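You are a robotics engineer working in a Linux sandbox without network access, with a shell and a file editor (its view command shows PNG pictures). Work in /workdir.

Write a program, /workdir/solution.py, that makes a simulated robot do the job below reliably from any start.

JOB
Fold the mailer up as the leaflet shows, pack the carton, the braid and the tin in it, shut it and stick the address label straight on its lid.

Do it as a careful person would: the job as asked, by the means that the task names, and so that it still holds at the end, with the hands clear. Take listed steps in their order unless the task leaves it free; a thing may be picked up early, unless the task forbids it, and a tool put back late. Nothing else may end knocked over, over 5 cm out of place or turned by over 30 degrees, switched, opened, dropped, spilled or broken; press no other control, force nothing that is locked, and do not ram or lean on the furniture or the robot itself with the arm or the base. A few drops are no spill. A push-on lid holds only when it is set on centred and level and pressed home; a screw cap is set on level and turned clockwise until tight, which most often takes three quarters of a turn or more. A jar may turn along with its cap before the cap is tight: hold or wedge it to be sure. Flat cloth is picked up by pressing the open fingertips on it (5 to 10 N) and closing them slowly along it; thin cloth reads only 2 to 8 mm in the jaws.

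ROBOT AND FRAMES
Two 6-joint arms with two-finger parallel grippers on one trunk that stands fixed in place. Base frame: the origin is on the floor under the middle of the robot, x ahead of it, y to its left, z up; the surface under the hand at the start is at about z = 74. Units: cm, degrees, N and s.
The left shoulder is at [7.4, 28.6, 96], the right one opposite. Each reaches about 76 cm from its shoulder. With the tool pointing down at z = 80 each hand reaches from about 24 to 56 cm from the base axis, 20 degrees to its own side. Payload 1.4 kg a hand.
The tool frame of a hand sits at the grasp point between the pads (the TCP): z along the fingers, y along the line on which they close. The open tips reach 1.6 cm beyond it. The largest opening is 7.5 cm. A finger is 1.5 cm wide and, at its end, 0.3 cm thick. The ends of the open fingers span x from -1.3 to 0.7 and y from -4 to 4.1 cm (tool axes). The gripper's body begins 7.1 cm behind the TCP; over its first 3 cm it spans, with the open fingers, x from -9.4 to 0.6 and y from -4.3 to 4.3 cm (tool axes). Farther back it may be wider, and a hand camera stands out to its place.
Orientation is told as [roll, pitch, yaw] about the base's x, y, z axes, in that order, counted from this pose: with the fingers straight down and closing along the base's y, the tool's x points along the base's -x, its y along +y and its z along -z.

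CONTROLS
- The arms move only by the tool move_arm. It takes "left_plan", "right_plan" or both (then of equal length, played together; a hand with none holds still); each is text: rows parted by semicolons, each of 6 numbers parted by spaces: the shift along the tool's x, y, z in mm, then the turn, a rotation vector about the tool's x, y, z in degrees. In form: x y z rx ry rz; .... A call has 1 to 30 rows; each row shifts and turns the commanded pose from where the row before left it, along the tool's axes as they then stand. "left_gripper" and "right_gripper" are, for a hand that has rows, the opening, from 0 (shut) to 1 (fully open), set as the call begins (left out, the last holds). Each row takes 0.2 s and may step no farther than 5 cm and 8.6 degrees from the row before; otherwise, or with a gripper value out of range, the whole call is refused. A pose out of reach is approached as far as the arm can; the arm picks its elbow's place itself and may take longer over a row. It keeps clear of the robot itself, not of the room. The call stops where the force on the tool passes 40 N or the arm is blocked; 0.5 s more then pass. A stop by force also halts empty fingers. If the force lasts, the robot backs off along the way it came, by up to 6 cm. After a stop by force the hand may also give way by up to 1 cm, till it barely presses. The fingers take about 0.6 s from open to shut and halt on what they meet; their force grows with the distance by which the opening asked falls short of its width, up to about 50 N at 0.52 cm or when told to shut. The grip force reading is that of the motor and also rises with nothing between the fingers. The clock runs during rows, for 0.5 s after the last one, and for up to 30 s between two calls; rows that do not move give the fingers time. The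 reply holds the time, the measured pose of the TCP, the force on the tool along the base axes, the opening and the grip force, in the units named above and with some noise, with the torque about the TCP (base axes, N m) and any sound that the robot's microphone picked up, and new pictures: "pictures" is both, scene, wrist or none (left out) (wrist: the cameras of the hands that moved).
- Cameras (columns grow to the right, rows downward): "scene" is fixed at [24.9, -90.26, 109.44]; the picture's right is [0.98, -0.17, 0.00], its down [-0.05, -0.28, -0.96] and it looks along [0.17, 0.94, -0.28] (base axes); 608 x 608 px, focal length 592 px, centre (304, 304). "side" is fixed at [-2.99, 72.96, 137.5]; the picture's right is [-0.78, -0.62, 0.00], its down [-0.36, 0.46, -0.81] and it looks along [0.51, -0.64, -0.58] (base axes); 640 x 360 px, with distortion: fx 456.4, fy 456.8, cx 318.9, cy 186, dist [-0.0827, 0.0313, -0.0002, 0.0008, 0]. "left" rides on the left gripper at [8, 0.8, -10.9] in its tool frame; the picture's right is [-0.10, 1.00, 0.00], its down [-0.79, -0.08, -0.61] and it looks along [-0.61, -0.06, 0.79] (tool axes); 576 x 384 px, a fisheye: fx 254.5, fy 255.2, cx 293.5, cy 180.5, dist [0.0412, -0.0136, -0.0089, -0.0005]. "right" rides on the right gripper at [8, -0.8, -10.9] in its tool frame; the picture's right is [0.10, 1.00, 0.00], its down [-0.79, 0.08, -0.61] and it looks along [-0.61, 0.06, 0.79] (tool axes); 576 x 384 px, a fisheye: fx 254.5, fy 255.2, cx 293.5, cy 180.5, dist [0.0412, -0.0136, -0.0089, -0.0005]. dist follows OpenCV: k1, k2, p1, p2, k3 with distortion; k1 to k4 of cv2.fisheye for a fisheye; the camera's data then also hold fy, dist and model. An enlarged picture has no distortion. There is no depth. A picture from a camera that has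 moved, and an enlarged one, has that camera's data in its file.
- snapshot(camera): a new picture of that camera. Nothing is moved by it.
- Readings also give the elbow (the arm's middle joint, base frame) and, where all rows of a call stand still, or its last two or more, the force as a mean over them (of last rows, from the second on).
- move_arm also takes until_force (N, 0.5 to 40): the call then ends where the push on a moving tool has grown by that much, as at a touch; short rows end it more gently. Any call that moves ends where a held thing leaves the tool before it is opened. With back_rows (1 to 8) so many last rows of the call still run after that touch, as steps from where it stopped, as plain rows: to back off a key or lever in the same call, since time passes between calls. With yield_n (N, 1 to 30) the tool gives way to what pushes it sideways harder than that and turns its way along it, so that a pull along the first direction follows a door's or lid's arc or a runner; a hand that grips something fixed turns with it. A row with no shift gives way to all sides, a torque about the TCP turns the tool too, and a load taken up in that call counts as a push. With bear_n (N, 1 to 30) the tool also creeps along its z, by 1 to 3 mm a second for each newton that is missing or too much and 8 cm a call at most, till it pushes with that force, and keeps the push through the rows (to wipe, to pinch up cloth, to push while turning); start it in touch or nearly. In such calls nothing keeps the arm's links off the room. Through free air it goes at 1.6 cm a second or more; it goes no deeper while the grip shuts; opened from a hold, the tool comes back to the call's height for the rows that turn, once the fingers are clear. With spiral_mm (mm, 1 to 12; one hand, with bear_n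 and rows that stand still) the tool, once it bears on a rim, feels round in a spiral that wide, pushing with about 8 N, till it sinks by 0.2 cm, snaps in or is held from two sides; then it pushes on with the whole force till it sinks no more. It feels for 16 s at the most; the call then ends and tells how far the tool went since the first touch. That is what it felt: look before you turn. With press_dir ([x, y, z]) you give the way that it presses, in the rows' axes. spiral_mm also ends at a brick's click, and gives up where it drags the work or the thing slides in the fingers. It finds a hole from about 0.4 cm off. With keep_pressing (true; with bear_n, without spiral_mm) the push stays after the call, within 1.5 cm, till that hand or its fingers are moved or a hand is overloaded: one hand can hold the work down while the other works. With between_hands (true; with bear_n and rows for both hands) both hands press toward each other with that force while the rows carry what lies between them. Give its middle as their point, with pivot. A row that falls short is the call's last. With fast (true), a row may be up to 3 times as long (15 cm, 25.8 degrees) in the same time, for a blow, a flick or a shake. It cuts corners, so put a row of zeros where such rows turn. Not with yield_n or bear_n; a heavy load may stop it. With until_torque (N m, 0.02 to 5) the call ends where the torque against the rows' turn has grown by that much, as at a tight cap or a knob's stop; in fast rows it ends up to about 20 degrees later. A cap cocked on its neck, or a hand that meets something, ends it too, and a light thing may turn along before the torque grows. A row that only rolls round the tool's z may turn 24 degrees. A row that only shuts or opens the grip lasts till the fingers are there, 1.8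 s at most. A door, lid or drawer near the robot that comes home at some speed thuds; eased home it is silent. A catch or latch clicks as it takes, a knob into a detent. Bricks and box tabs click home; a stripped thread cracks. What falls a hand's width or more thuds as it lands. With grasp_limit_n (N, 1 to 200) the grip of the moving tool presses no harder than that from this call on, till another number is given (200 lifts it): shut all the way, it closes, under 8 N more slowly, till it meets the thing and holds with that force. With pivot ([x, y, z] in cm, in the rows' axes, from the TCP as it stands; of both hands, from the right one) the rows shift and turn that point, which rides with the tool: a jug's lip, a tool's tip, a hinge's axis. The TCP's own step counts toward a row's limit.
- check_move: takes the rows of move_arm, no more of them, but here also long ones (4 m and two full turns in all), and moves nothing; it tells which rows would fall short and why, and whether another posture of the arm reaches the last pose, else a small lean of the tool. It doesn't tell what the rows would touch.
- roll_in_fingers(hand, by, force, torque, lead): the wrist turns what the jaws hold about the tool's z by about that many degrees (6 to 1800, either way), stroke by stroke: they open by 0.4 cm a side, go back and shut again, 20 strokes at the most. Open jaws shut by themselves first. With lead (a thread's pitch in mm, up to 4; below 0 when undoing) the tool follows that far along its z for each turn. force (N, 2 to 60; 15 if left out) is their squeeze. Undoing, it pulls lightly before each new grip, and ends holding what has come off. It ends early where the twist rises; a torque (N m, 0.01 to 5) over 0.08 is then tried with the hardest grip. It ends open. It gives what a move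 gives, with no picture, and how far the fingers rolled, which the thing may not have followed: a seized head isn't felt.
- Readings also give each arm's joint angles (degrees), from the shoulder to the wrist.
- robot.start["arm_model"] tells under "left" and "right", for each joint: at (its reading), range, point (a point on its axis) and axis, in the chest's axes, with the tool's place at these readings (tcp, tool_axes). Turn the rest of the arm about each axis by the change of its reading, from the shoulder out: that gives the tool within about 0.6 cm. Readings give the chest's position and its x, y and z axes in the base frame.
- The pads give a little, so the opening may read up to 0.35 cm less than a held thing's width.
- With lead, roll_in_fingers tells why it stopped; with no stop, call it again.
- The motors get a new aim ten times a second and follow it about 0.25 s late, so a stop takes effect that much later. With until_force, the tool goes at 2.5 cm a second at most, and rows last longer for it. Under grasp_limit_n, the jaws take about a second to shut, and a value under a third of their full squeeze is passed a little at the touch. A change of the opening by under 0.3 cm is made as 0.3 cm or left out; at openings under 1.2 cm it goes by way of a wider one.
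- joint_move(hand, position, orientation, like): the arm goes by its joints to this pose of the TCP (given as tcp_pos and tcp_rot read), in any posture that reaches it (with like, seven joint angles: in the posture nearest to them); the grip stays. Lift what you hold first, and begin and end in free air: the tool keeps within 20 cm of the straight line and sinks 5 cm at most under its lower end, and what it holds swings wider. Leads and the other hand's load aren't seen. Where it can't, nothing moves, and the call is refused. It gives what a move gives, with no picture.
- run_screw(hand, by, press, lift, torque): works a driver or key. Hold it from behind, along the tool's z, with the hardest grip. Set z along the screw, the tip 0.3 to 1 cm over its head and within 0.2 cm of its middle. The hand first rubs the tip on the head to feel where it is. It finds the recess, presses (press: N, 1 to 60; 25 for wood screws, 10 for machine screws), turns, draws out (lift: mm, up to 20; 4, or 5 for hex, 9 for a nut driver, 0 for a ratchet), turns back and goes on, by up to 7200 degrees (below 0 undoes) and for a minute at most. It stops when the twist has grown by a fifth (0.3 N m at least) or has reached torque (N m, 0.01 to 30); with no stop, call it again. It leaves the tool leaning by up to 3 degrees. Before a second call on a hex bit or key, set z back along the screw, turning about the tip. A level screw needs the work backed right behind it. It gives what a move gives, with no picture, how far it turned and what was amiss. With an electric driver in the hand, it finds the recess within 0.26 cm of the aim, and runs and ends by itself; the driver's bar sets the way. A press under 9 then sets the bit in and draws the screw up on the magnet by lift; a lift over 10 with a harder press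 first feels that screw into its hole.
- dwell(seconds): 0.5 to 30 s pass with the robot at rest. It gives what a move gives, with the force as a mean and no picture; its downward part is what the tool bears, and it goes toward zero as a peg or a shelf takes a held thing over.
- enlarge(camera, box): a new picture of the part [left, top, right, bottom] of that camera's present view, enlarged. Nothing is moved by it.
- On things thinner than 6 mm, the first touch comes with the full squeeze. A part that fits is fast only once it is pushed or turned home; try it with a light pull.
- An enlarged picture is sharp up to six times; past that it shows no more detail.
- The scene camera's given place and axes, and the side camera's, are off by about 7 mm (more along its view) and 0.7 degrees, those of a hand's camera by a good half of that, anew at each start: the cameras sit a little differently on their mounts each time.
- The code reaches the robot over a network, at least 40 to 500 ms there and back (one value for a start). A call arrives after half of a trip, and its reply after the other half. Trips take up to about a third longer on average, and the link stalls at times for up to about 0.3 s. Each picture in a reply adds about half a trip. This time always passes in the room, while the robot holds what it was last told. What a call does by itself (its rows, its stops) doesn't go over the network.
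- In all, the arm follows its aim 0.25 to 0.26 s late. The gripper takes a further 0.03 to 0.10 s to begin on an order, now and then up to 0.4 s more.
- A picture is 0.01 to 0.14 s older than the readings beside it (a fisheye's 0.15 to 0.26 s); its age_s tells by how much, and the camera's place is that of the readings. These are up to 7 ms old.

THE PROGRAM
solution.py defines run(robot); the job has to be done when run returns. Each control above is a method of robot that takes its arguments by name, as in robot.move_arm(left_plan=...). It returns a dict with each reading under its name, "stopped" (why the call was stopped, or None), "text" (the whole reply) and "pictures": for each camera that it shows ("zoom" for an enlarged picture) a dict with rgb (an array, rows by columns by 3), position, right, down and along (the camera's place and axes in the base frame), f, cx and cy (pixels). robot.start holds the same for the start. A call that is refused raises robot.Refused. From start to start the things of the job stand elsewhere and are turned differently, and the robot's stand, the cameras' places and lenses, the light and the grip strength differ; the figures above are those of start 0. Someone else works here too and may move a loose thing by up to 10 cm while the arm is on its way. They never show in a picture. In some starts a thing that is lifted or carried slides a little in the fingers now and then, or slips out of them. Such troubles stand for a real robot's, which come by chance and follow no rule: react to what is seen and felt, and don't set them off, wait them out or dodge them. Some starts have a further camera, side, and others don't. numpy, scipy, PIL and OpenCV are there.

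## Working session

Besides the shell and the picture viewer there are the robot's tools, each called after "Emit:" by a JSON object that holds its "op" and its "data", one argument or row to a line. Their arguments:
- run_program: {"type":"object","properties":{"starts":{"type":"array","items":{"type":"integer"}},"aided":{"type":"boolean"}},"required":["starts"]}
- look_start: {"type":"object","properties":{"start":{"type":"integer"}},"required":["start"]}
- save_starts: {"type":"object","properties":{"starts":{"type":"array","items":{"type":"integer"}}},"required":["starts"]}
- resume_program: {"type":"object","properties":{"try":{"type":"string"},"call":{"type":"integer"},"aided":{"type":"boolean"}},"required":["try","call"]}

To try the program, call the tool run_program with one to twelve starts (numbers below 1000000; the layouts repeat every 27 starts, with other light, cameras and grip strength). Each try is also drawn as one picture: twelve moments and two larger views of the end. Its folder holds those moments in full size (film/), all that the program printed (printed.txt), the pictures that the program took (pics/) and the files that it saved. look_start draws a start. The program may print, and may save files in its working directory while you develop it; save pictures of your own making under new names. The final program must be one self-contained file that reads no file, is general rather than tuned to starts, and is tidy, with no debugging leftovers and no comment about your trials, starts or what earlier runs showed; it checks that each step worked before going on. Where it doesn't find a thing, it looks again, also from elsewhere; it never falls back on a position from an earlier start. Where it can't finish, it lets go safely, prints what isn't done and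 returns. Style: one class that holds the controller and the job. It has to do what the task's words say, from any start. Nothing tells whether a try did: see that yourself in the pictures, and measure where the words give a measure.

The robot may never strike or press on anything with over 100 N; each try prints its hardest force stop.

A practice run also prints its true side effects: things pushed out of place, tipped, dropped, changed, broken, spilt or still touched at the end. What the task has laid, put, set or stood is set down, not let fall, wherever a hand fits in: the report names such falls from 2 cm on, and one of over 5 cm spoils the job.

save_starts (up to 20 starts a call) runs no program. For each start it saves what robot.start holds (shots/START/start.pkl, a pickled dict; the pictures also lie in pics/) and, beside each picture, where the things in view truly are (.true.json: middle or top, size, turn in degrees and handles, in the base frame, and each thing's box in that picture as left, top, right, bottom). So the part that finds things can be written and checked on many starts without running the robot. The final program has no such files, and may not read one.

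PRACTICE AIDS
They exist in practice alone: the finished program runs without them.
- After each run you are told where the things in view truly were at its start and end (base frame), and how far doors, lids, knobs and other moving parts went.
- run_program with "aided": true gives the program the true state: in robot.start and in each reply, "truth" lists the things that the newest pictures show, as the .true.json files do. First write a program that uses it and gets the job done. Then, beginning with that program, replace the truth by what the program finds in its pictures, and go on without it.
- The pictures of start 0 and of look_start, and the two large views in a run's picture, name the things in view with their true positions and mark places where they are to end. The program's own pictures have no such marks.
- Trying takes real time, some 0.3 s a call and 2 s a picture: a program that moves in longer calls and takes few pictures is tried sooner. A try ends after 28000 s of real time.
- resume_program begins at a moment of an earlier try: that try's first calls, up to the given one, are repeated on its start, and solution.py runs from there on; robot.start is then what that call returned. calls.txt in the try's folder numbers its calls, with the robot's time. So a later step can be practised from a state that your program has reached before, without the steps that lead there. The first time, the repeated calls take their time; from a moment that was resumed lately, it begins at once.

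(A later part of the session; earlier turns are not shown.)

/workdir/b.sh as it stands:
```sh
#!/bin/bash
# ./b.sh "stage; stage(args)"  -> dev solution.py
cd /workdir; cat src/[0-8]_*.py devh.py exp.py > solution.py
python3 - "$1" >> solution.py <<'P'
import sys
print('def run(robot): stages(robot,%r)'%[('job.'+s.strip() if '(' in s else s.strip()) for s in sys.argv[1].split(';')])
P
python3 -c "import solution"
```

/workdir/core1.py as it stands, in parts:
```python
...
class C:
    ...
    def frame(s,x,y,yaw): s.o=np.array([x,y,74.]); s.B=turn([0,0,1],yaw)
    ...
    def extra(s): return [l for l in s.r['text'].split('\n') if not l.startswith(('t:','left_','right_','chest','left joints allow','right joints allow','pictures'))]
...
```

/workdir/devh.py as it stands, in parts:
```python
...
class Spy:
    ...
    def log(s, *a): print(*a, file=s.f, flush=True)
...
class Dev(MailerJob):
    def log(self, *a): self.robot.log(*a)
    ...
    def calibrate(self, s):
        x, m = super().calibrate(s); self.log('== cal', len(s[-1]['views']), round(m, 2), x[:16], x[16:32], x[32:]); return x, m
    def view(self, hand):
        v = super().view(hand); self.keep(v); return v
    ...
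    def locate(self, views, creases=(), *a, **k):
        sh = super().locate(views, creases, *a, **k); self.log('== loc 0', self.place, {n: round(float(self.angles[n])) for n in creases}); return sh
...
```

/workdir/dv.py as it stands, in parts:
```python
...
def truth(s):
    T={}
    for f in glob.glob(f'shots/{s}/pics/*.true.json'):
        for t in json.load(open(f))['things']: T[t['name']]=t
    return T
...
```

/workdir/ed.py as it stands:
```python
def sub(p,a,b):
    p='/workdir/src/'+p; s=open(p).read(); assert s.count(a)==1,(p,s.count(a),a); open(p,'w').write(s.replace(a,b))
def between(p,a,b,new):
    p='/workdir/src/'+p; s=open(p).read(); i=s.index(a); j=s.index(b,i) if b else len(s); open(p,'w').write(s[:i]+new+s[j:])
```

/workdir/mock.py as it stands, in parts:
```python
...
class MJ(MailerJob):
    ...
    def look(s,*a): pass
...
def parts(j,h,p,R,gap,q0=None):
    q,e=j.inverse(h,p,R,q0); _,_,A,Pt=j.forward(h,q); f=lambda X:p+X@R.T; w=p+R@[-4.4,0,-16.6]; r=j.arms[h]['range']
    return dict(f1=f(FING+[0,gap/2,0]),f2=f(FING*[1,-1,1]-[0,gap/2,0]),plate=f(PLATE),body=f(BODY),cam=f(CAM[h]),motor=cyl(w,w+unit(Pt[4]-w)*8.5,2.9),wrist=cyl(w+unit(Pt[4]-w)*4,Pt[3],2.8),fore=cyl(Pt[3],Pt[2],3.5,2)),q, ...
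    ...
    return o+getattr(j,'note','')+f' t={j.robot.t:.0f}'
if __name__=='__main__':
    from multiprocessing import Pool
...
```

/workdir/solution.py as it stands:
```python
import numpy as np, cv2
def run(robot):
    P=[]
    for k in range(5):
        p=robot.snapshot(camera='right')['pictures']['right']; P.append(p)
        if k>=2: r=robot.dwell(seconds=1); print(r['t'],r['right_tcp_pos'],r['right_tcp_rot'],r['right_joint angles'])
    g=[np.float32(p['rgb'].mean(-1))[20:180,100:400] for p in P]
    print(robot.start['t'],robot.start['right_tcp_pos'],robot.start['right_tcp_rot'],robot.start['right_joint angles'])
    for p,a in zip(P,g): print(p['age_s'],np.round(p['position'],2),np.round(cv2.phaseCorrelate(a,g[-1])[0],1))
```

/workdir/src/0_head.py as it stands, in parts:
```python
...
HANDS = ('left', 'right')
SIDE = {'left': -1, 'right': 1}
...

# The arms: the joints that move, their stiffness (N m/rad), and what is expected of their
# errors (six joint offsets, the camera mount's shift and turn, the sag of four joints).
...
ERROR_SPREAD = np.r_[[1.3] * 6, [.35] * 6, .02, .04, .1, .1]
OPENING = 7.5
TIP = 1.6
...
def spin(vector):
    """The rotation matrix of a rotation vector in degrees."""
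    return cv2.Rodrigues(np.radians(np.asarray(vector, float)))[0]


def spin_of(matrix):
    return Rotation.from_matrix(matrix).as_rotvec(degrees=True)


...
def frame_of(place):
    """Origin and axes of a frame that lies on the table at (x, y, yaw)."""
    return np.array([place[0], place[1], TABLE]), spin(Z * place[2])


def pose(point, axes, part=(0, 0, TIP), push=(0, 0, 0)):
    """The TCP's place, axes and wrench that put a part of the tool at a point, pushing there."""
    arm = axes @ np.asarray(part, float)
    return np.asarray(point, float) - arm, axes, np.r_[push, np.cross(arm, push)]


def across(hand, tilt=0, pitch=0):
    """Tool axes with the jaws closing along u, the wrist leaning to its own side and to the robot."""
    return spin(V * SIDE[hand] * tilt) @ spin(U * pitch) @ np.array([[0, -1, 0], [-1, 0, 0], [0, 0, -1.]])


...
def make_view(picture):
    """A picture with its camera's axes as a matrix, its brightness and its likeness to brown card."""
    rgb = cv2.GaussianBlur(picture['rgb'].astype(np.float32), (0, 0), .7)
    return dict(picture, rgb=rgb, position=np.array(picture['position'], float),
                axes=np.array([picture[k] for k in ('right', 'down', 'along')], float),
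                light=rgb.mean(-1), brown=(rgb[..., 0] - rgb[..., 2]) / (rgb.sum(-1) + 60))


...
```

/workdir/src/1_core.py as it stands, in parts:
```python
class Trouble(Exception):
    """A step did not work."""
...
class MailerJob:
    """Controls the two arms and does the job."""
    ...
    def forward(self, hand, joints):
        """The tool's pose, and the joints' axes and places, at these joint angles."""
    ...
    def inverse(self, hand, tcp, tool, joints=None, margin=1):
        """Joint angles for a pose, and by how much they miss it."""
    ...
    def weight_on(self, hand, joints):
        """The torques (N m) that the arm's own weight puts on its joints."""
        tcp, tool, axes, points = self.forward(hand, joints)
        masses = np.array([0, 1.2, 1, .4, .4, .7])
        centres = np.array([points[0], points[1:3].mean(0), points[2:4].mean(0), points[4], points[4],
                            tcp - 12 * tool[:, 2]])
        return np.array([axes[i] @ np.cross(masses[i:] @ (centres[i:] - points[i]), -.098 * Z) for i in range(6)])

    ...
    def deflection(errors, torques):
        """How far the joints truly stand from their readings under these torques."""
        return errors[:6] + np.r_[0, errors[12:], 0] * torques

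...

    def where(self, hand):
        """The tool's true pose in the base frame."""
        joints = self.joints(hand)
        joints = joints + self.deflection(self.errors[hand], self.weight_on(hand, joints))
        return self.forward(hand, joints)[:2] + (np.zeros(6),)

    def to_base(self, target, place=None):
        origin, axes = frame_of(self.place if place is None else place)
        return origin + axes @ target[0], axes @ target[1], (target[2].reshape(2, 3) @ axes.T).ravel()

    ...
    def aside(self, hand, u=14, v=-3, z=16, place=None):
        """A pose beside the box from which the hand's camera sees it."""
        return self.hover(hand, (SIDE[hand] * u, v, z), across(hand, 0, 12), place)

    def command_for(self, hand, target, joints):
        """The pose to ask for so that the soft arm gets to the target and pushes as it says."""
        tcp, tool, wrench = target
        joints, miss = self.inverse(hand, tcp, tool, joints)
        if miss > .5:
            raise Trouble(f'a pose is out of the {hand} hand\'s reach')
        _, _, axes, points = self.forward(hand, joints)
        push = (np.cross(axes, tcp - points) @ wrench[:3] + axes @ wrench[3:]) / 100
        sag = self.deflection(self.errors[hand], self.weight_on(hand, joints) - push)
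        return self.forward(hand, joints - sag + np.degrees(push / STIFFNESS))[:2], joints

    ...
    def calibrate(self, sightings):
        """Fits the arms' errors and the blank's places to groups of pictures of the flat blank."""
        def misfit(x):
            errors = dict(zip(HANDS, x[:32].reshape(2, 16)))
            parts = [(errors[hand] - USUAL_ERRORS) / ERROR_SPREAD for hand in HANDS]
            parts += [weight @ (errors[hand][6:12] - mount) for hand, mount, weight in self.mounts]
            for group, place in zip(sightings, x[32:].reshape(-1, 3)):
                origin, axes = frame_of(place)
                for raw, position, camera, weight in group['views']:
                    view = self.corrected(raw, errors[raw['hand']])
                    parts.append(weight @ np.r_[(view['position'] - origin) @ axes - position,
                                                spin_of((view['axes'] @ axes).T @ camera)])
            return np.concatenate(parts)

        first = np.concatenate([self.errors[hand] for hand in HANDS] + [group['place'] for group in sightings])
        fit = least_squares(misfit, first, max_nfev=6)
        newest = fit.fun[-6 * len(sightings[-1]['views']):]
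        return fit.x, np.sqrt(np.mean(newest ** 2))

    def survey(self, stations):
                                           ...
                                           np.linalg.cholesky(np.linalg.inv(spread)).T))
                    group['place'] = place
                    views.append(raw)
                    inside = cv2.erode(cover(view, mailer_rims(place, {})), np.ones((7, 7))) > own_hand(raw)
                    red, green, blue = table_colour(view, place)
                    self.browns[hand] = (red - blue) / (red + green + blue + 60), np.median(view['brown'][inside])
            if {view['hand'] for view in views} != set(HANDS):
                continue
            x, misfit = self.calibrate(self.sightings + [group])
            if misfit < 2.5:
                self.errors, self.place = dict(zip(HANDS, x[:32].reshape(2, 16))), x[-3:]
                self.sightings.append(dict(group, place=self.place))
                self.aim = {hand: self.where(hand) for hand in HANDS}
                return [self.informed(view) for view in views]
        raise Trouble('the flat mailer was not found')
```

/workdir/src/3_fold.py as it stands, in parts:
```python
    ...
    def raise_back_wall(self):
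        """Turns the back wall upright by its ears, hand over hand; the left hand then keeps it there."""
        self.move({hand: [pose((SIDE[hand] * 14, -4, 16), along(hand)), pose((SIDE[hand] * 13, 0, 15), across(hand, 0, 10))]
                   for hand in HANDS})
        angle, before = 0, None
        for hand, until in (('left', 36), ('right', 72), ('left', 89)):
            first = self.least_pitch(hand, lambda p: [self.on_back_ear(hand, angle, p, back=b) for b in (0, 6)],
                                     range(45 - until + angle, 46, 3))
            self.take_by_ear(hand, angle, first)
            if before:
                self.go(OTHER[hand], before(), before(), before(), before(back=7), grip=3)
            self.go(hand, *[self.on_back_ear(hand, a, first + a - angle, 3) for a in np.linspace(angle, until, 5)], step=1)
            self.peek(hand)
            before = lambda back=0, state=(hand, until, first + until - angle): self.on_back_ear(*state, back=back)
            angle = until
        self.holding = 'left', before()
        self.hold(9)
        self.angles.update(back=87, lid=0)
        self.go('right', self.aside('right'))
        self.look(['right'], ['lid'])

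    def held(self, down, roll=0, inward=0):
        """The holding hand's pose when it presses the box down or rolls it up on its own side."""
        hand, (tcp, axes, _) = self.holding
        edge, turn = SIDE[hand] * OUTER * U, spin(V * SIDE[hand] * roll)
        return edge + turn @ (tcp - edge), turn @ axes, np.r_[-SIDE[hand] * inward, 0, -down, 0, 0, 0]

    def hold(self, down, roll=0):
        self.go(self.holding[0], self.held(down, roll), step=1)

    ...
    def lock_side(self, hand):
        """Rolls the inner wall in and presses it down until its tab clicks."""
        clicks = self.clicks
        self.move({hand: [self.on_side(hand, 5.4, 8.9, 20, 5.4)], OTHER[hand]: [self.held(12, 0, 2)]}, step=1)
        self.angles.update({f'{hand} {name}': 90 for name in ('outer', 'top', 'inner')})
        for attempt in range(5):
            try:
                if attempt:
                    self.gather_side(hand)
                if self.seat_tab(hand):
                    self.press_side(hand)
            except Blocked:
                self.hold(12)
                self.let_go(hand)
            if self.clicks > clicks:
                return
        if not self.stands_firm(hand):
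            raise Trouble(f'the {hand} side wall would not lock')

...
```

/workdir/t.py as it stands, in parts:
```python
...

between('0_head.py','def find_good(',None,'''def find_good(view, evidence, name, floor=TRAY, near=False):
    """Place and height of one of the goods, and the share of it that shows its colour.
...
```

```bash
cd /workdir; grep -n "== cal\|   view" runs/089_start450/log.txt | cut -c1-260 | awk '/view/{printf "%s/%s/%s ",substr($3,1,1),$4,$5; next}{print ""; print}'; for r in runs/09* runs/089*; do grep "== cal" $r/log.txt 2>/dev/null| tail -1 | sed -E 's/\[ */[/g; s/  +/ /g' | awk -v r=${r:5} '{printf "%s n%s m%s L",r,$3,$4; for(i=5;i<=10;i++) printf " %s",$i; printf " R"; for(i=21;i<=26;i++) printf " %s",$i; print ""}'; done
```

```text
l/263/0.98 r/271/0.97 l/264/0.97 r/235/0.97 l/272/0.98 r/228/0.99 
16:== cal 6 0.93 [-2.16 -0.1  -0.78  3.25  1.86  4.11 -0.12  0.02  0.02 -0.23  0.3  -0.05  0.05  0.18  0.39  0.46] [ 3.69 -0.85 -0.6  -4.61  2.02  2.36  0.01 -0.35 -0.07 -0.34 -0.26  0.1   0.05  0.18  0.42  0.45] [ 43.85  13.59 -64.67]
l/282/0.98 r/279/0.99 
33:== cal 2 0.64 [-2.45  0.17 -1.    3.17  1.84  3.86 -0.12  0.03  0.02 -0.25  0.3  -0.03  0.05  0.17  0.4   0.47] [ 3.75 -0.42 -1.08 -4.59  2.1   2.45  0.03 -0.37 -0.07 -0.36 -0.29  0.08  0.05  0.18  0.42  0.46] [ 44.04  13.68 -64.66  38.77  12.45 -82.77]
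l/280/0.99 r/278/0.99 
46:== cal 2 0.61 [-2.51  0.29 -1.08  3.1   1.83  3.72 -0.13  0.03  0.02 -0.24  0.29 -0.03  0.05  0.17  0.4   0.46] [ 3.72 -0.35 -1.17 -4.57  2.14  2.52  0.04 -0.38 -0.08 -0.37 -0.3   0.08  0.06  0.18  0.42  0.47] [ 44.12  13.66 -64.73  38.82  12.44 -82.85  38.
l/281/0.99 r/276/0.99 
59:== cal 2 1.16 [-2.6   0.4  -1.22  3.13  1.77  3.62 -0.13  0.03  0.01 -0.24  0.28 -0.03  0.05  0.17  0.39  0.46] [ 3.67 -0.33 -1.19 -4.58  2.15  2.56  0.04 -0.39 -0.09 -0.36 -0.3   0.07  0.06  0.18  0.42  0.48] [ 44.17  13.64 -64.78  38.87  12.44 -82.89  38.
l/210/0.99 r/202/0.98 l/233/0.98 r/238/0.99 l/236/0.98 r/241/0.97 l/237/0.98 r/235/0.97 
76:== cal 8 1.46 [-2.43  0.18 -1.01  3.01  1.85  4.08 -0.12  0.03 -0.02 -0.22  0.43  0.02  0.05  0.18  0.42  0.45] [ 3.63 -0.51 -1.05 -4.49  2.29  2.37  0.04 -0.39 -0.14 -0.43 -0.2   0.02  0.07  0.17  0.44  0.48] [ 44.05  13.6  -64.58  38.8   12.36 -82.68  38.
090_start541 n8 m1.06 L [-1.66 -0.29 -0.52 1.54 -0.43 0.32 R [1.28 -0.31 -1.1 -1.46 -0.23 3.
090_start542 n8 m0.89 L [-1.06 -0.38 -0.75 -0.9 0.44 1.99 R [1.79 -0.47 -1.18 -3.27 1.49 2.58
090_start546 n8 m1.18 L [1.04 -0.02 -1.28 -1.67 2. 4.44 R ] [0.85 0.17 -1.79 -0.98 2.32
090_start547 n8 m1.2 L [0.2 0.42 -1.58 0.76 1.03 1.06 R [1.53 -0.14 -1.23 -0.74 2.36 -1.11
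090_start555 n8 m1.19 L [0.66 0.51 -0.97 3.67 2.17 0.11 R [0.53 0.1 -0.72 3.33 0.51 -0.09
090_start564 n8 m1.6 L [1.72 -0.59 -0.74 -2.23 1.5 0.06 R [-1.02 -0.22 -1.04 1.01 0.07 2.97
090_start565 n8 m1.05 L [1.42 -0.08 -1.48 -2.62 -0.76 -3.45 R [-1.44 -0.22 -1.06 0.53 -0.04 3.16
090_start566 n8 m1.4 L [0.7 0.34 -1.53 -1.57 0.24 -0.14 R [0.89 -0.18 -0.83 -1.43 3.05 -0.08
089_start304 n8 m1.16 L [0.33 0.46 -1.73 0.85 1.16 1.34 R [1.43 -0.03 -1.25 -0.74 2.35 -1.16
089_start333 n8 m1.36 L [1.09 0.13 -1.29 0.6 1.54 2.36 R ] [0.15 0.12 -0.98 1.22 1.12
089_start366 n8 m1.33 L [0.45 0.35 -0.88 3.78 2.02 -0.28 R ] [0.68 0.51 -1.03 3.49 0.49
089_start394 n8 m1.29 L [1.5 -0.09 -1.29 -1. 1.25 3.07 R [-0.97 -0.55 -0.06 0.59 0.53 2.15
089_start422 n8 m1.18 L [1.3 -0.16 -0.93 -0.86 -0.72 0.21 R [-1.62 -0.04 -0.37 1.92 -0.8 -2.6
089_start450 n8 m1.46 L [-2.43 0.18 -1.01 3.01 1.85 4.08 R [3.63 -0.51 -1.05 -4.49 2.29 2.37
089_start478 n8 m1.02 L [-2.19 0.14 -0.77 2.27 1.2 -0.65 R [3.46 -0.62 -1.14 -3.81 1.79 1.79
089_start507 n8 m1.14 L [0.96 0.16 -1.41 0.04 0.33 2.2 R [-0.93 -0.16 -0.81 1.22 -0.24 -1.3
```

```bash
cd /workdir; export OMP_NUM_THREADS=1 OPENBLAS_NUM_THREADS=1; ./b.sh "$(cat stages1.txt)"; cat > t4.py <<'E'
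import sys,pickle,glob
exec(open('solution.py').read())
from multiprocessing import Pool
def load(run):
    d=pickle.load(open(sorted(glob.glob(run+'/ck_1_*.pkl'))[0],'rb')); j=MailerJob.__new__(MailerJob); j.__dict__.update(d['state']); return j
def fit(j,extra,spread=None,jspread=None):
    # extra: dict name->sd
    n=16+9
    SP=np.r_[ERROR_SPREAD,[extra.get('tool',1e-4)]*3,[extra.get('base',1e-4)]*3,[extra.get('rot',1e-4)]*3]
    if jspread is not None: SP[:6]=jspread
    US=np.r_[USUAL_ERRORS,np.zeros(9)]
    def cam(raw,e):
        tcp,tool=j.forward(raw['hand'],raw['joints']+j.deflection(e[:16],raw['torques']))[:2]
        tcp=tcp+tool@e[16:19]+e[19:22]; tool=tool@spin(e[22:25])
        read,rt=raw['tool']
        return tcp+tool@((raw['position']-read)@rt+e[6:9]), raw['axes']@rt@spin(e[9:12]).T@tool.T, tcp-read, spin_of(rt.T@tool)
    def misfit(x):
        E=dict(zip(HANDS,x[:2*n].reshape(2,n)*SP+US)); parts=[x[:2*n]]
        parts+=[w@(E[h][6:12]-m) for h,m,w in j.mounts]
        for g,place in zip(j.sightings,x[2*n:].reshape(-1,3)):
            o,A=frame_of(place)
            for raw,pos,camera,w in g['views']:
                p,ax,_,_=cam(raw,E[raw['hand']]); parts.append(w@np.r_[(p-o)@A-pos,spin_of((ax@A).T@camera)])
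        return np.concatenate(parts)
    f=least_squares(misfit,np.r_[np.zeros(2*n),np.concatenate([g['place'] for g in j.sightings])],max_nfev=8)
    nv=sum(len(g['views']) for g in j.sightings); E=f.x[:2*n].reshape(2,n)*SP+US
    ev=f.cost*2+np.linalg.slogdet(f.jac.T@f.jac)[1]
    return dict(chi=np.sqrt(np.mean(f.fun[-6*nv:]**2)),ev=ev,E=E,first=f.x[2*n:2*n+3],last=f.x[-3:],tcp=[cam(v[0],E[HANDS.index(v[0]['hand'])])[2:] for v in j.sightings[-1]['views']])
def one(run):
    j=load(run); n=int(run.split('start')[1]); from dv import truth; m=truth(n%27)['mailer']; t=np.r_[m['centre'][:2],m['yaw']]; out=run[5:]
    for ex,js in MODELS:
        r=fit(j,ex,jspread=js); out+=' | %.2f %4.0f %s'%(r['chi'],r['ev'],np.round(r['first']-t,1))
    return out
MODELS=[({},None),({'tool':1},None),({'base':1},None),({'rot':2.5},None),({'rot':2.5},.5)]
if __name__=='__main__':
    runs=sorted(glob.glob('runs/090_*')+glob.glob('runs/089_*'))
    for o in Pool(8).map(one,runs): print(o)
E
time python3 t4.py
```

```text
089_start304 | 1.21  365 [ 0.1 -0.1 -0.1] | 1.20  393 [0.1 0.  0. ] | 0.97  325 [-0.  -0.2 -0.5] | 1.19  387 [ 0.1  0.  -0. ] | 1.21  415 [0. 0. 0.]
089_start333 | 1.30  401 [-0.4 -0.4 -0.7] | 1.30  432 [-0.4 -0.4 -0.7] | 1.11  367 [-0.6 -0.2 -0.4] | 1.23  401 [-0.4 -0.4 -0.7] | 1.26  418 [-0.5 -0.3 -0.7]
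089_start366 | 1.17  451 [-1.7  0.4  0.1] | 1.15  481 [-1.7  0.4  0.1] | 0.99  414 [-1.9  0.3 -0. ] | 1.09  447 [-1.7  0.4  0.1] | 1.12  530 [-1.8  0.3  0.1]
089_start394 | 1.27  407 [-0.1 -0.7 -1.5] | 1.23  428 [-0.1 -0.7 -1.4] | 1.25  413 [ 0.  -0.2 -0.6] | 1.21  415 [-0.1 -0.7 -1.4] | 1.26  438 [-0.1 -0.5 -1.3]
089_start422 | 1.12  379 [-0.8 -0.9 -1.6] | 1.10  406 [-0.8 -0.8 -1.5] | 1.01  365 [-0.7 -0.3 -0.6] | 1.09  393 [-0.7 -0.8 -1.5] | 1.12  411 [-0.8 -0.7 -1.4]
089_start450 | 1.24  495 [-0.4  1.7  3.4] | 1.21  520 [-0.4  1.8  3.5] | 1.23  498 [0.2 0.4 1.4] | 1.17  497 [-0.4  1.7  3.5] | 1.27  699 [-0.4  1.6  3.4]
089_start478 | 0.95  371 [0.6 1.7 2.3] | 0.93  401 [0.6 1.7 2.4] | 0.87  365 [0.4 0.5 0.4] | 0.91  391 [0.6 1.6 2.3] | 0.97  518 [0.6 1.4 2.2]
089_start507 | 1.22  396 [-0.2 -0.5 -0.4] | 1.22  427 [-0.3 -0.5 -0.3] | 1.16  390 [-0.3 -0.2  0.2] | 1.20  418 [-0.3 -0.5 -0.4] | 1.23  418 [-0.4 -0.4 -0.2]
090_start541 | 1.09  398 [0.  1.  1.7] | 1.07  425 [0.  1.  1.7] | 1.05  398 [-0.   0.3  0.7] | 1.05  410 [-0.   1.   1.6] | 1.07  429 [-0.   0.8  1.5]
090_start542 | 0.82  393 [0.7 0.7 1. ] | 0.80  423 [0.7 0.6 1. ] | 0.80  401 [ 0.7  0.1 -0. ] | 0.80  415 [0.7 0.6 0.9] | 0.84  474 [0.7 0.6 0.9]
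090_start546 | 1.21  386 [ 0.7 -0.3  0.1] | 1.21  417 [ 0.7 -0.3  0.1] | 1.10  369 [ 0.6 -0.2  0.2] | 1.18  398 [ 0.7 -0.3  0.2] | 1.24  471 [ 0.6 -0.2  0.2]
090_start547 | 1.21  365 [ 0.1 -0.   0.1] | 1.21  396 [ 0.1 -0.   0.1] | 0.97  324 [-0.  -0.2 -0.4] | 1.17  379 [0.1 0.  0.1] | 1.19  407 [0.  0.  0.1]
090_start555 | 1.11  397 [-1.7  0.2 -0. ] | 1.09  422 [-1.7  0.4  0.1] | 1.01  381 [-1.8  0.2 -0. ] | 1.07  413 [-1.7  0.3  0. ] | 1.11  494 [-1.8  0.3  0.1]
090_start564 | 1.48  505 [ 0.3 -0.6 -1.4] | 1.46  532 [ 0.3 -0.5 -1.2] | 1.44  504 [ 0.2  0.1 -0.4] | 1.40  501 [ 0.3 -0.5 -1.3] | 1.44  549 [ 0.3 -0.6 -1.4]
090_start565 | 1.06  341 [ 1.  -0.9 -1.2] | 1.05  369 [ 0.9 -0.8 -1.1] | 0.98  336 [ 0.7 -0.2 -0.2] | 1.05  363 [ 1.  -0.9 -1.2] | 1.15  415 [ 0.9 -0.9 -1.2]
090_start566 | 1.34  414 [ 0.6 -0.3  0.1] | 1.34  443 [ 0.6 -0.2  0.1] | 1.08  365 [ 0.4 -0.4 -0. ] | 1.31  430 [ 0.6 -0.3  0.1] | 1.32  475 [ 0.5 -0.2  0.1]
real	0m42.772s
user	1m23.683s
sys	0m0.107s
```

```bash
cd /workdir; export OMP_NUM_THREADS=1 OPENBLAS_NUM_THREADS=1; nproc; cat > t5.py <<'E'
from t4 import *
import t4
def one(run):
    j=load(run); n=int(run.split('start')[1]); from dv import truth; m=truth(n%27)['mailer']; t=np.r_[m['centre'][:2],m['yaw']]
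    r=fit(j,{'base':2},jspread=[1.5,1.3,1.3,2.5,2,2]); d=t-r['first']; E=r['E']; E[:,19:21]+=d[:2]
    st=pickle.load(open(f'shots/{n%27}/start.pkl','rb')); out=run[5:]+' %.2f %4.0f yawerr %.1f'%(r['chi'],r['ev'],-d[2])
    for k,h in enumerate(HANDS):
        q=np.array(st[h+'_joint angles'])[JOINTS]; e=E[k]; err=lambda q: j.forward(h,q+j.deflection(e[:16],j.weight_on(h,q)))[0]+e[19:22]-j.forward(h,q)[0]
        p,R,_=j.to_base(pose((SIDE[h]*15,40,6),across(h)),(0,0,-90))
        out+='\n   %s d %s b %s at start %s mid %s'%(h[0],np.round(e[:6],1),np.round(e[19:22],1),np.round(err(q),1),np.round(err(j.inverse(h,p,R)[0]),1))
    return out
if __name__=='__main__':
    runs=sorted(glob.glob('runs/090_*')+glob.glob('runs/089_*'))[2:]
    for o in Pool(4).map(one,runs): print(o)
E
time python3 t5.py | sed -E 's/  +/ /g; s/\[ /[/g; s/ \]/]/g'
```

```text
1
089_start366 0.99 413 yawerr -0.0
 l d [0. -0.4 0.1 3.6 2. -0.8] b [2. -0.8 0.1] at start [0. -1.2 0.2] mid [0.3 0.6 0.1]
 r d [0.1 -0.6 -0. 3.5 0.5 -0.7] b [1.9 0.3 -0.1] at start [0.3 1.3 -0.] mid [0.1 -0.6 -0.]
089_start394 1.25 418 yawerr -0.4
 l d [0.4 0.1 -0.8 -1.7 1.3 3.] b [-0.6 -0. 0.3] at start [-0.1 0.1 0.] mid [-0.1 -0.3 -0.2]
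 r d [0. -0.5 0.5 -0. 0.5 2.1] b [0.5 0.1 0.3] at start [0.1 0.7 -0.1] mid [-0.1 -0.2 -0.1]
089_start422 1.01 369 yawerr -0.3
 l d [-0.3 -0.4 0.2 -1.7 -0.7 -0.2] b [-0.1 -0.2 0.4] at start [0.2 -0.2 -0.1] mid [0. -0.2 -0.]
 r d [-0.7 -0.6 0.4 1.7 -0.8 -2.9] b [1.3 0.5 0.] at start [-0. 0.4 -0.2] mid [0.1 -0.5 -0.]
089_start450 1.22 482 yawerr 0.8
 l d [0.2 0.1 -0.5 2.6 1.9 4.1] b [1.2 -0. 0.2] at start [-0.1 -0.8 0.] mid [0. 0.6 -0.1]
 r d [1. -0.2 -0.6 -5.3 2.3 2.4] b [-1.7 0. 0.4] at start [0. -1. 0.1] mid [0.1 1. -0.3]
089_start478 0.86 359 yawerr -0.1
 l d [0.1 -0.2 -0.1 2. 1.2 -0.8] b [1. -0.4 0.1] at start [0.4 0.8 -0.3] mid [-0.1 0.5 -0.1]
 r d [0.8 -0.4 -0.2 -4.9 1.8 1.6] b [-1.7 0.1 0.6] at start [-0.6 -1.3 0.3] mid [-0.1 0.8 0.1]
089_start507 1.16 399 yawerr 0.4
 l d [-0.1 -0.1 -0.6 -0.5 0.3 1.9] b [-0. -0.1 0.2] at start [0.1 -0.1 -0.] mid [0. -0.1 -0.1]
 r d [-0.4 -0.2 0.2 0.3 -0.3 -1.5] b [0.7 0.4 0.4] at start [0.3 -0.1 -0.] mid [0. -0.2 -0.1]
090_start541 1.05 404 yawerr 0.4
 l d [-0.6 -0.5 0.2 1. -0.4 0.1] b [0.7 -0.3 0.3] at start [0.2 0.4 -0.] mid [-0.2 0.3 0.]
 r d [-0.2 -0.4 -0.4 -2.1 -0.2 2.8] b [-0.7 0. 0.3] at start [-0.1 -0.2 0.] mid [-0. 0.4 -0.]
090_start542 0.80 401 yawerr -0.3
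 l d [0. -0.5 -0.2 -1.3 0.4 1.8] b [-0.1 -0. 0.2] at start [0.2 -0.2 -0.1] mid [0.2 -0.1 -0.]
 r d [0.5 -0.6 -0.6 -3.8 1.5 2.5] b [-1.4 0.2 0.2] at start [-0.4 -0.7 0.1] mid [0. 0.8 -0.1]
090_start546 1.09 366 yawerr 0.2
 l d [0.6 -0.5 -0.1 -2.4 2. 4.1] b [-0.6 -0.1 0.3] at start [0. -0.5 -0.1] mid [-0. -0.4 -0.1]
 r d [0.6 -0. -0.5 -2.1 2.3 -1.8] b [-0.7 0.6 0.5] at start [0.1 0.3 0.] mid [-0. 0.4 -0.1]
090_start547 0.97 330 yawerr -0.5
 l d [0.3 -0.2 -0.2 -0. 1. 0.6] b [0.3 -0.2 0.3] at start [0.3 0.1 -0.1] mid [-0. 0. -0.]
 r d [0.4 -0.6 0.4 -1.8 2.3 -1.6] b [-0.3 0.8 0.5] at start [0.2 0.3 -0.] mid [-0.1 0.3 0.]
090_start555 1.01 382 yawerr -0.0
 l d [0.2 0.1 -0.1 3.3 2.2 -0.3] b [1.8 -0.6 0.2] at start [0.1 -1. 0.2] mid [0.2 0.6 -0.]
 r d [0.2 -0.7 0.1 3.3 0.5 -0.4] b [1.9 0.1 -0.1] at start [0.4 1.2 -0.] mid [0.1 -0.6 0.]
090_start564 1.44 507 yawerr -0.1
 l d [0.4 -0.5 -0. -3. 1.5 -0.] b [-0.8 -0.3 0.3] at start [-0.2 0.3 0.] mid [0. -0.5 -0.]
 r d [0.1 0.2 -0.2 -0.2 0.1 2.9] b [0.4 -0.1 0.6] at start [0.3 -0. 0.1] mid [-0.1 -0.1 -0.]
090_start565 0.98 334 yawerr -0.0
 l d [-0.1 -0.1 -0.6 -3.4 -0.7 -3.8] b [-1.2 -0.2 0.4] at start [-0.2 -0.6 0.] mid [-0.1 -0.5 -0.]
 r d [-0.4 -0.4 -0.1 -0.3 -0. 3.] b [-0.1 0.3 0.3] at start [-0.3 0.5 0.] mid [-0.3 0.1 -0.]
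090_start566 1.08 368 yawerr -0.1
 l d [0.2 -0.3 0.2 -2.7 0.2 -0.8] b [-0.3 -0.2 0.5] at start [0. -0.7 -0.2] mid [0.1 -0.4 -0.1]
 r d [0.2 -1.1 0.7 -2.1 3. -0.6] b [-0.4 0.9 0.2] at start [-0.4 0.1 -0.1] mid [-0. 0.2 -0.1]
real	0m8.030s
user	0m15.335s
sys	0m0.096s
```

```bash
cd /workdir; export OMP_NUM_THREADS=1 OPENBLAS_NUM_THREADS=1; cat > t6.py <<'E'
from t4 import *
from dv import truth
import os
runs=sorted(glob.glob('runs/090_*')+glob.glob('runs/089_*')+glob.glob('runs/087_*')+glob.glob('runs/084_*')); R={}
for run in runs:
    n=int(run.split('start')[1])
    if n%27 in R: continue
    j=load(run); m=truth(n%27)['mailer']; t=np.r_[m['centre'][:2],m['yaw']]
    r=fit(j,{'base':2},jspread=[.5,.5,.5,2.5,2,2.3]); d=t-r['first']; E=r['E']; E[:,19:21]+=d[:2]; R[n%27]=(j,E,d)
print(len(R),'yawerr',np.round([r[2][2] for r in R.values()],1))
A=np.concatenate([r[1] for r in R.values()]); print('mean',A.mean(0)[:22].round(2)); print('sd',A.std(0)[:22].round(2))
def errs(x,y,z,yaw=0):
    out=[]
    for j,E,d in R.values():
        for k,h in enumerate(HANDS):
            p,Rr,_=j.to_base(pose((SIDE[h]*y,x,z),spin(Z*yaw*SIDE[h])@across(h),(0,0,0)),(0,0,-90)); q=j.inverse(h,p,Rr)[0]; e=E[k]
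            out.append((j.forward(h,q+j.deflection(e[:16],j.weight_on(h,q)))[0]+e[19:22]-j.forward(h,q)[0])*[1,SIDE[h],1])
    return np.array(out)
for x,y,z in [(40,y,6) for y in (15,20,25,30,35)]+[(x,28,6) for x in (30,35,45,50)]+[(40,28,z) for z in (0,12,20)]:
    e=errs(x,y,z); print(x,y,z,e.mean(0).round(2),e.std(0).round(2))
E
time python3 t6.py | sed -E 's/  +/ /g; s/\[ /[/g; s/ \]/]/g'
```

```text
23 yawerr [0.1 0. -0.2 -0.3 -0.4 0.4 -0.1 0.6 0.5 -0. -0.9 0.1 0. 0.3 0.2 -0.4 0.4 -0.5 -0.2 0.5 0. -0.1 0.1]
mean [0.1 -0.25 -0.08 -0.87 0.94 0.24 -0.04 -0.02 -0.05 -0.09 0.04 0.02 0.04 0.18 0.46 0.46 -0. 0. -0. 0. 0.06 0.33]
sd [0.28 0.18 0.22 2.52 1.09 2.04 0.36 0.24 0.38 0.24 0.23 0.18 0.01 0.01 0.05 0.03 0. 0. 0. 1.07 0.37 0.17]
40 15 6 [-0.04 0.06 -0.05] [0.12 0.45 0.07]
40 20 6 [-0.06 0.07 -0.01] [0.12 0.33 0.06]
40 25 6 [-0.08 0.08 0.01] [0.13 0.2 0.07]
40 30 6 [-0.1 0.1 0.03] [0.14 0.09 0.07]
40 35 6 [-0.13 0.12 0.03] [0.15 0.14 0.07]
30 28 6 [-0.03 0.08 0.15] [0.13 0.15 0.07]
35 28 6 [-0.06 0.08 0.09] [0.13 0.13 0.07]
45 28 6 [-0.11 0.1 -0.06] [0.13 0.12 0.08]
50 28 6 [-0.11 0.11 -0.16] [0.13 0.13 0.1]
40 28 0 [-0.08 0.09 0.07] [0.14 0.12 0.07]
40 28 12 [-0.07 0.09 -0.03] [0.13 0.12 0.07]
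40 28 20 [0.01 0.1 -0.06] [0.12 0.12 0.07]
real	0m25.650s
user	0m25.573s
sys	0m0.040s
```

```bash
cd /workdir; export OMP_NUM_THREADS=1 OPENBLAS_NUM_THREADS=1; cp -r src src_090
grep -n "self.inverse\|self.forward\|errors\b\|x\[:32\]\|x\[32" src/[1-7]*.py devh.py | cut -c1-170
```

```text
src/1_core.py:25:        self.errors = {hand: USUAL_ERRORS.copy() for hand in HANDS}
src/1_core.py:52:            now, now_tool, axes, points = self.forward(hand, joints)
src/1_core.py:64:        tcp, tool, axes, points = self.forward(hand, joints)
src/1_core.py:71:    def deflection(errors, torques):
src/1_core.py:73:        return errors[:6] + np.r_[0, errors[12:], 0] * torques
src/1_core.py:80:        return self.inverse(hand, *self.reading(hand), np.array(self.reply[f'{hand}_joint angles'])[JOINTS], 0)[0]
src/1_core.py:85:        joints = joints + self.deflection(self.errors[hand], self.weight_on(hand, joints))
src/1_core.py:86:        return self.forward(hand, joints)[:2] + (np.zeros(6),)
src/1_core.py:101:            joints, miss = self.inverse(hand, tcp, tool, joints, 0)
src/1_core.py:104:            centres = np.r_[tcp + HAND_BALLS[:, :3] @ tool.T, self.forward(hand, joints)[3][3:5]]
src/1_core.py:117:            joints, miss = self.inverse(hand, *self.to_base(target, place)[:2], joints, 6)
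src/1_core.py:143:        joints, miss = self.inverse(hand, tcp, tool, joints)
src/1_core.py:146:        _, _, axes, points = self.forward(hand, joints)
src/1_core.py:148:        sag = self.deflection(self.errors[hand], self.weight_on(hand, joints) - push)
src/1_core.py:149:        return self.forward(hand, joints - sag + np.degrees(push / STIFFNESS))[:2], joints
src/1_core.py:214:        first, last = self.inverse(hand, *start[:2], self.joints(hand))[0], self.inverse(hand, *goal[:2])[0]
src/1_core.py:217:            tcp, tool = self.forward(hand, first + (last - first) * share)[:2]
src/1_core.py:282:    def corrected(self, view, errors=None):
src/1_core.py:284:        errors = self.errors[view['hand']] if errors is None else errors
src/1_core.py:285:        tcp, tool = self.forward(view['hand'], view['joints'] + self.deflection(errors, view['torques']))[:2]
src/1_core.py:287:        return dict(view, tool=(tcp, tool), position=tcp + tool @ ((view['position'] - read) @ read_tool + errors[6:9]),
src/1_core.py:288:                    axes=view['axes'] @ read_tool @ spin(errors[9:12]).T @ tool.T)
src/1_core.py:338:        """Fits the arms' errors and the blank's places to groups of pictures of the flat blank."""
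src/1_core.py:340:            errors = dict(zip(HANDS, x[:32].reshape(2, 16)))
src/1_core.py:341:            parts = [(errors[hand] - USUAL_ERRORS) / ERROR_SPREAD for hand in HANDS]
src/1_core.py:342:            parts += [weight @ (errors[hand][6:12] - mount) for hand, mount, weight in self.mounts]
src/1_core.py:343:            for group, place in zip(sightings, x[32:].reshape(-1, 3)):
src/1_core.py:346:                    view = self.corrected(raw, errors[raw['hand']])
src/1_core.py:351:        first = np.concatenate([self.errors[hand] for hand in HANDS] + [group['place'] for group in sightings])
src/1_core.py:390:                self.errors, self.place = dict(zip(HANDS, x[:32].reshape(2, 16))), x[-3:]
src/2_drag.py:14:            now, goal = self.joints(hand), self.inverse(hand, *stations[0][hand][:2])[0]
src/2_drag.py:15:            ways[hand] = [self.forward(hand, now + (goal - now) * t)[:2] + (np.zeros(6),) for t in (.25, .5, .75)]
devh.py:28:        x, m = super().calibrate(s); self.log('== cal', len(s[-1]['views']), round(m, 2), x[:16], x[16:32], x[32:]); return x, m
```

```bash
cd /workdir; export OMP_NUM_THREADS=1 OPENBLAS_NUM_THREADS=1; python3 - <<'E'
from ed import *
between('0_head.py',"# The arms: the joints that move","OPENING = 7.5",
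'''# The arms: the joints that move, their stiffness (N m/rad), and what is expected of their errors
# (six joint offsets, the camera mount's shift and turn, the sag of four joints, a shift of the whole).
# The fingertips are truest in the home posture, straight ahead of the shoulder.
JOINTS = [0, 1, 3, 4, 5, 6]
STIFFNESS = np.array([200, 250, 200, 18, 14, 12.])
USUAL_ERRORS = np.r_[np.zeros(12), .05, .18, .42, .45, 0, 0, .3]
ERROR_SPREAD = np.r_[.5, .5, .5, 2.6, 2, 2.3, [.35] * 6, .02, .04, .1, .1, 3, 3, 3]
HOME_SPREAD = .25
''')
sub('1_core.py',"np.r_[0, errors[12:], 0] * torques","np.r_[0, errors[12:16], 0] * torques")
sub('1_core.py',"""        self.errors = {hand: USUAL_ERRORS.copy() for hand in HANDS}
""","""            self.arms[hand]['home'] = self.inverse(hand, np.array([38, -31 * SIDE[hand], 82]), np.diag([-1, 1, -1.]))[0]
        self.errors = {hand: USUAL_ERRORS.copy() for hand in HANDS}
""")
between('1_core.py',"    def where(self, hand):","    def to_base(",
'''    def truly(self, hand, joints, torques, errors):
        """The tool's true place and axes at these joint readings."""
        tcp, tool = self.forward(hand, joints + self.deflection(errors, torques))[:2]
        return tcp + errors[16:], tool

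    def where(self, hand):
        """The tool's true pose in the base frame."""
        joints = self.joints(hand)
        return self.truly(hand, joints, self.weight_on(hand, joints), self.errors[hand]) + (np.zeros(6),)

    def posture(self, hand, target, joints=None, margin=1):
        """The true joint angles for a pose of the base frame, and by how much they miss it."""
        return self.inverse(hand, target[0] - self.errors[hand][16:], target[1], joints, margin)

''')
sub('1_core.py',"            joints, miss = self.inverse(hand, tcp, tool, joints, 0)\n","            joints, miss = self.posture(hand, (tcp, tool), joints, 0)\n")
sub('1_core.py',"self.inverse(hand, *self.to_base(target, place)[:2], joints, 6)","self.posture(hand, self.to_base(target, place), joints, 6)")
sub('1_core.py',"""        tcp, tool, wrench = target
        joints, miss = self.inverse(hand, tcp, tool, joints)
""","""        (joints, miss), wrench = self.posture(hand, target, joints), target[2]
""")
sub('1_core.py',"        _, _, axes, points = self.forward(hand, joints)\n        push =","        tcp, _, axes, points = self.forward(hand, joints)\n        push =")
sub('1_core.py',"first, last = self.inverse(hand, *start[:2], self.joints(hand))[0], self.inverse(hand, *goal[:2])[0]","first, last = self.posture(hand, start, self.joints(hand))[0], self.posture(hand, goal)[0]")
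sub('1_core.py',"""            tcp, tool = self.forward(hand, first + (last - first) * share)[:2]
""","""            tcp, tool = self.forward(hand, first + (last - first) * share)[:2]
            tcp = tcp + self.errors[hand][16:]
""")
sub('1_core.py',"tcp, tool = self.forward(view['hand'], view['joints'] + self.deflection(errors, view['torques']))[:2]","tcp, tool = self.truly(view['hand'], view['joints'], view['torques'], errors)")
sub('1_core.py',"""            errors = dict(zip(HANDS, x[:32].reshape(2, 16)))
            parts = [(errors[hand] - USUAL_ERRORS) / ERROR_SPREAD for hand in HANDS]
""","""            errors = dict(zip(HANDS, x[:count].reshape(2, -1)))
            parts = [(errors[hand] - USUAL_ERRORS) / ERROR_SPREAD for hand in HANDS]
            parts += [(self.truly(hand, joints, torques, errors[hand])[0] - tcp) / HOME_SPREAD
                      for hand, joints, torques, tcp in homes]
""")
sub('1_core.py',"x[32:].reshape(-1, 3)","x[count:].reshape(-1, 3)")
sub('1_core.py',"""        first = np.concatenate([self.errors[hand] for hand in HANDS] + [group['place'] for group in sightings])
""","""        homes = [(hand, arm['home'], self.weight_on(hand, arm['home']), self.forward(hand, arm['home'])[0])
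                 for hand, arm in self.arms.items()]
        count = 2 * len(USUAL_ERRORS)
        first = np.concatenate([self.errors[hand] for hand in HANDS] + [group['place'] for group in sightings])
""")
sub('1_core.py',"        return fit.x, np.sqrt(np.mean(newest ** 2))","        return dict(zip(HANDS, fit.x[:count].reshape(2, -1))), fit.x[-3:], np.sqrt(np.mean(newest ** 2))")
sub('1_core.py',"""            x, misfit = self.calibrate(self.sightings + [group])
            if misfit < 2.5:
                self.errors, self.place = dict(zip(HANDS, x[:32].reshape(2, 16))), x[-3:]
""","""            errors, place, misfit = self.calibrate(self.sightings + [group])
            if misfit < 2.5:
                self.errors, self.place = errors, place
""")
sub('1_core.py','''"""Fits the arms' errors and the blank's places to groups of pictures of the flat blank."""''','''"""Fits the arms' errors to groups of pictures of the flat blank; gives them, its last place and the misfit."""''')
sub('2_drag.py',"self.inverse(hand, *stations[0][hand][:2])[0]","self.posture(hand, stations[0][hand])[0]")
s=open('devh.py').read()
s=s.replace("x, m = super().calibrate(s); self.log('== cal', len(s[-1]['views']), round(m, 2), x[:16], x[16:32], x[32:]); return x, m","e, p, m = super().calibrate(s); self.log('== cal', len(s[-1]['views']), round(m, 2), e['left'], e['right'], p); return e, p, m")
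open('devh.py','w').write(s)
E
grep -n "cal" sm.py | cut -c1-250; cat sm.py | wc -l; sed -n 1,60p sm.py | cut -c1-260
```

```text
20:        elif 'from call' in s:
32:        elif s.startswith('== cal'):
57
"""compact summary of the last n runs (or named)"""
import sys,re,glob,numpy as np
a=sys.argv[1:] or ['1']
runs=sorted(glob.glob('/workdir/runs/*'))[-int(a[0]):] if a[0].isdigit() else ['/workdir/runs/'+x for x in a]
num=lambda s:[float(x) for x in re.findall(r'-?\d+\.?\d*(?:e-?\d+)?',s)]
for d in runs:
    out=[];T={};tp=None;offs=[];cur='';notes=[];c0=0;P=[]
    def flush(c):
        if cur: out.append(f'{cur}@{c0}'+(':'+','.join(notes) if notes else ''))
    for l in open(d+'/log.txt'):
        s=l.strip()
        if s.startswith('T '):
            now=dict((k,float(v)) for k,v in re.findall(r'(\w+)=([-\d.]+)',s)); T.update(now); m=re.search(r'\[\[.*',s); tp=num(m[0]) if m else None
            if cur.startswith('lock'):
                h=cur[-1]
                if h+'wt' in now: notes.append('%.0f'%now[h+'wt'])
            if cur.startswith('stand') and 'fw' in now and (not notes or notes[-1]!='%.0f'%now['fw']): notes.append('%.0f'%now['fw'])
            if cur.startswith('raise') and 'bw' in now: notes.append('%.0f'%now['bw'])
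            if tp and tp[4]>2: notes.append('TILT%d'%tp[4])
        elif 'from call' in s:
            flush(0); n=s.split()[1].replace('job.',''); cur=re.sub(r"\('(.).*",r'_\1',n).replace('crease_','').replace('_wall','').replace('_side',''); c0=int(s.split()[4]); notes=[]
        elif s.startswith('== loc'):
            v=num(s)
            if tp: offs.append((cur,v[1]-tp[0],v[2]-tp[1],v[3]-tp[3]))
            if (m:=re.search(r"'tuck': (\d+)",s)): notes.append('tuck%s/%.0f'%(m[1],T.get('tf',0)))
            m=re.search(r"'(left|right) (back|front) ear': (\d+)",s)
            if m and notes[-1:]!=[n1:='%s/%.0f'%(m[3],T.get(m[1][0]+m[2][0]+'e',0))]: notes.append(n1)
        elif s.startswith('view '):
            if num(s)[1]<.8 or num(s)[0]<90: notes.append('V%d/%.2f'%tuple(num(s)))
        elif s.startswith('== agree'):
            if num(s)[0]<.86: notes.append('AGREE%.2f'%num(s)[0])
        elif s.startswith('== cal'):
            v=num(s)
            if v[1]>1.5 or v[0]%2: notes.append('CAL%d/%.1f'%(v[0],v[1]))
        elif s.startswith('== goal'): notes.append('('+' '.join('%g'%x for x in num(s))+')')
        elif s.startswith('== good'): w=s.split()[2]; notes.append(w[0]+'%.0f'%(num(s)[-1]*10)+('(%.1f)'%num(s)[-2] if abs(num(s)[-2]-.4)>.35 else ''))
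        elif s.startswith('== inside'): v=num(s); notes.append('IN(%.1f %.1f %s%.1f)'%(v[0],v[1],'' if 'tin' in s else '%.0f '%((v[2]+90)%180-90),v[3]))
        elif s.startswith('== tuck'): notes.append('tuck%s/%.0f'%(s.split()[2],T.get('tf',0)))
        elif s.startswith('== lid'): notes.append('lid%s/%.0f'%(s.split()[2],T.get('l',0)))
        elif s.startswith('== label'): notes.append('L%.0f'%(num(s)[3]*10))
        elif s.startswith('== plan'): v=num(s.replace('float64','')); notes.append('plan(%.1f %g %g %g)'%tuple(v[:4]))
        elif s.startswith('== held'): notes.append('held(%.1f %.1f %.2f)'%tuple(num(s)))
        elif s.startswith('== stuck'): v=num(s); notes.append('stuck(%.1f %.2f)'%(v[2]-(tp[3] if tp else 0),v[3]))
        elif s.startswith('== press'):
            v=num(s)
            if abs(v[2]-v[0])>5 or v[3]>8: notes.append('PRESS%g/%g/%.1f'%(v[0],v[2],v[1]))
        elif s.startswith('== end'): flush(0); cur=''; out.append('END '+' '.join(s.split()[4:]))
        elif s.startswith('ERR'): notes.append(s[:400])
        elif s.startswith('=='): notes.append(s[3:60])
        else:
            if 'stopped' in s or 'short' in s or 'left the' in s: notes.append('STOP'+s.split()[0]+s.split()[1])
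            if 'click' in s and notes[-1:]!=['click']: notes.append('click')
            if 'thud' in s or 'crack' in s: notes.append('THUD'+s.split()[0])
    print('#',d.split('/')[-1],' '.join(out))
    if offs:
        o=np.array([x[1:] for x in offs]); m=np.median(o,0); e=np.abs(o-m)
        print('  off',np.round(m,1),*['%s(%.1f %.1f %.1f)'%(x[0],*(y-m)) for x,y,z in zip(offs,o,e) if z[0]>.55 or z[1]>.55 or z[2]>1.6])
```

```bash
cd /workdir; export OMP_NUM_THREADS=1 OPENBLAS_NUM_THREADS=1; ./b.sh "$(cat stages1.txt)"; cat > t7.py <<'E'
import sys,pickle,glob,re
exec(open('solution.py').read())
from dv import truth
seen=set()
for run in sorted(glob.glob('runs/090_*')+glob.glob('runs/089_*'))[::-1]:
    n=int(run.split('start')[1]); st=pickle.load(open(f'shots/{n%27}/start.pkl','rb'))
    class R: start=st
    j=MailerJob(R); d=pickle.load(open(sorted(glob.glob(run+'/ck_1_*.pkl'))[0],'rb'))['state']; j.mounts=d['mounts']; S=d['sightings']
    m=truth(n%27)['mailer']; t=np.r_[m['centre'][:2],m['yaw']]
    j.errors,p0,m0=j.calibrate(S[:1]); e,p,mf=j.calibrate(S)
    out='%s first %s m %.2f all m %.2f'%(run[5:],np.round(p0-t,1),m0,mf)
    if '090' in run:
        L=open(run+'/log.txt').read(); c=int(re.search(r"roll_side\('right'\) from call (\d+)",L)[1])-1
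        k=[v for v in pickle.load(open(run+'/kept.pkl','rb')) if v['call']==c][0]; v=make_view(dict(k,right=k['axes'][0],down=k['axes'][1],along=k['axes'][2]))
        j.place,j.angles=k['place'],dict(k['angles']); j.locate([v],['back']); out+=' back %.1f true %s'%(j.angles['back'],re.search(r' T %d bw=(\S+)'%c,L)[1])
    print(out)
E
python3 t7.py
```

```text
090_start566 first [0.  0.1 0.4] m 0.84 all m 0.98 back 86.7 true 86.1
090_start565 first [-0.  -0.   0.4] m 0.88 all m 0.91 back 87.1 true 86.7
090_start564 first [-0.1  0.  -0.1] m 1.17 all m 1.54 back 88.0 true 87.6
090_start555 first [ 0.   0.  -0.2] m 0.82 all m 1.04 back 79.7 true 79.1
090_start547 first [ 0.1 -0.1 -0.5] m 0.94 all m 0.86 back 87.2 true 86.6
090_start546 first [ 0.  -0.  -0.1] m 1.10 all m 0.94 back 89.3 true 89.0
090_start542 first [-0.2 -0.1 -0.5] m 0.67 all m 0.79 back 87.1 true 86.6
090_start541 first [-0.  -0.1  0. ] m 0.92 all m 0.98 back 85.9 true 85.4
089_start507 first [-0.  -0.   0.2] m 1.04 all m 1.03
089_start478 first [-0.  -0.1 -0.5] m 0.57 all m 0.88
089_start450 first [ 0.1 -0.2  0.1] m 0.99 all m 1.44
089_start422 first [-0.1  0.1 -0.2] m 0.83 all m 1.00
089_start394 first [ 0.1  0.1 -0.1] m 1.06 all m 1.27
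089_start366 first [ 0.   0.  -0.1] m 0.87 all m 1.05
089_start333 first [ 0.1 -0.1 -0.5] m 0.92 all m 1.11
089_start304 first [ 0.1 -0.  -0.5] m 0.91 all m 0.79
```

```bash
cd /workdir; export OMP_NUM_THREADS=1 OPENBLAS_NUM_THREADS=1; python3 - <<'E'
from ed import *
sub('3_fold.py',"""        self.hold(9)
        self.angles.update(back=87, lid=0)
        self.go('right', self.aside('right'))
        self.look(['right'], ['lid'])
""","""        self.hold(9)
        self.go('right', self.aside('right'))
        for _ in range(4):
            self.angles['back'] = 87
            self.look(['right'], ['back'])
            if self.angles['back'] > 84.5:
                return
            turn, (tcp, axes, _) = spin(U * min(12, 88 - self.angles['back'])), self.holding[1]
            self.holding = 'left', (WALL * V + turn @ (tcp - WALL * V), turn @ axes, np.zeros(6))
            self.hold(9)
        raise Trouble('the back wall would not stand up')
""")
sub('3_fold.py',"        for attempt in range(5):\n            try:\n                if attempt:","        for attempt in range(8):\n            try:\n                if attempt:")
E
./b.sh "$(cat stages1.txt)"
```

```text
(no output)
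```

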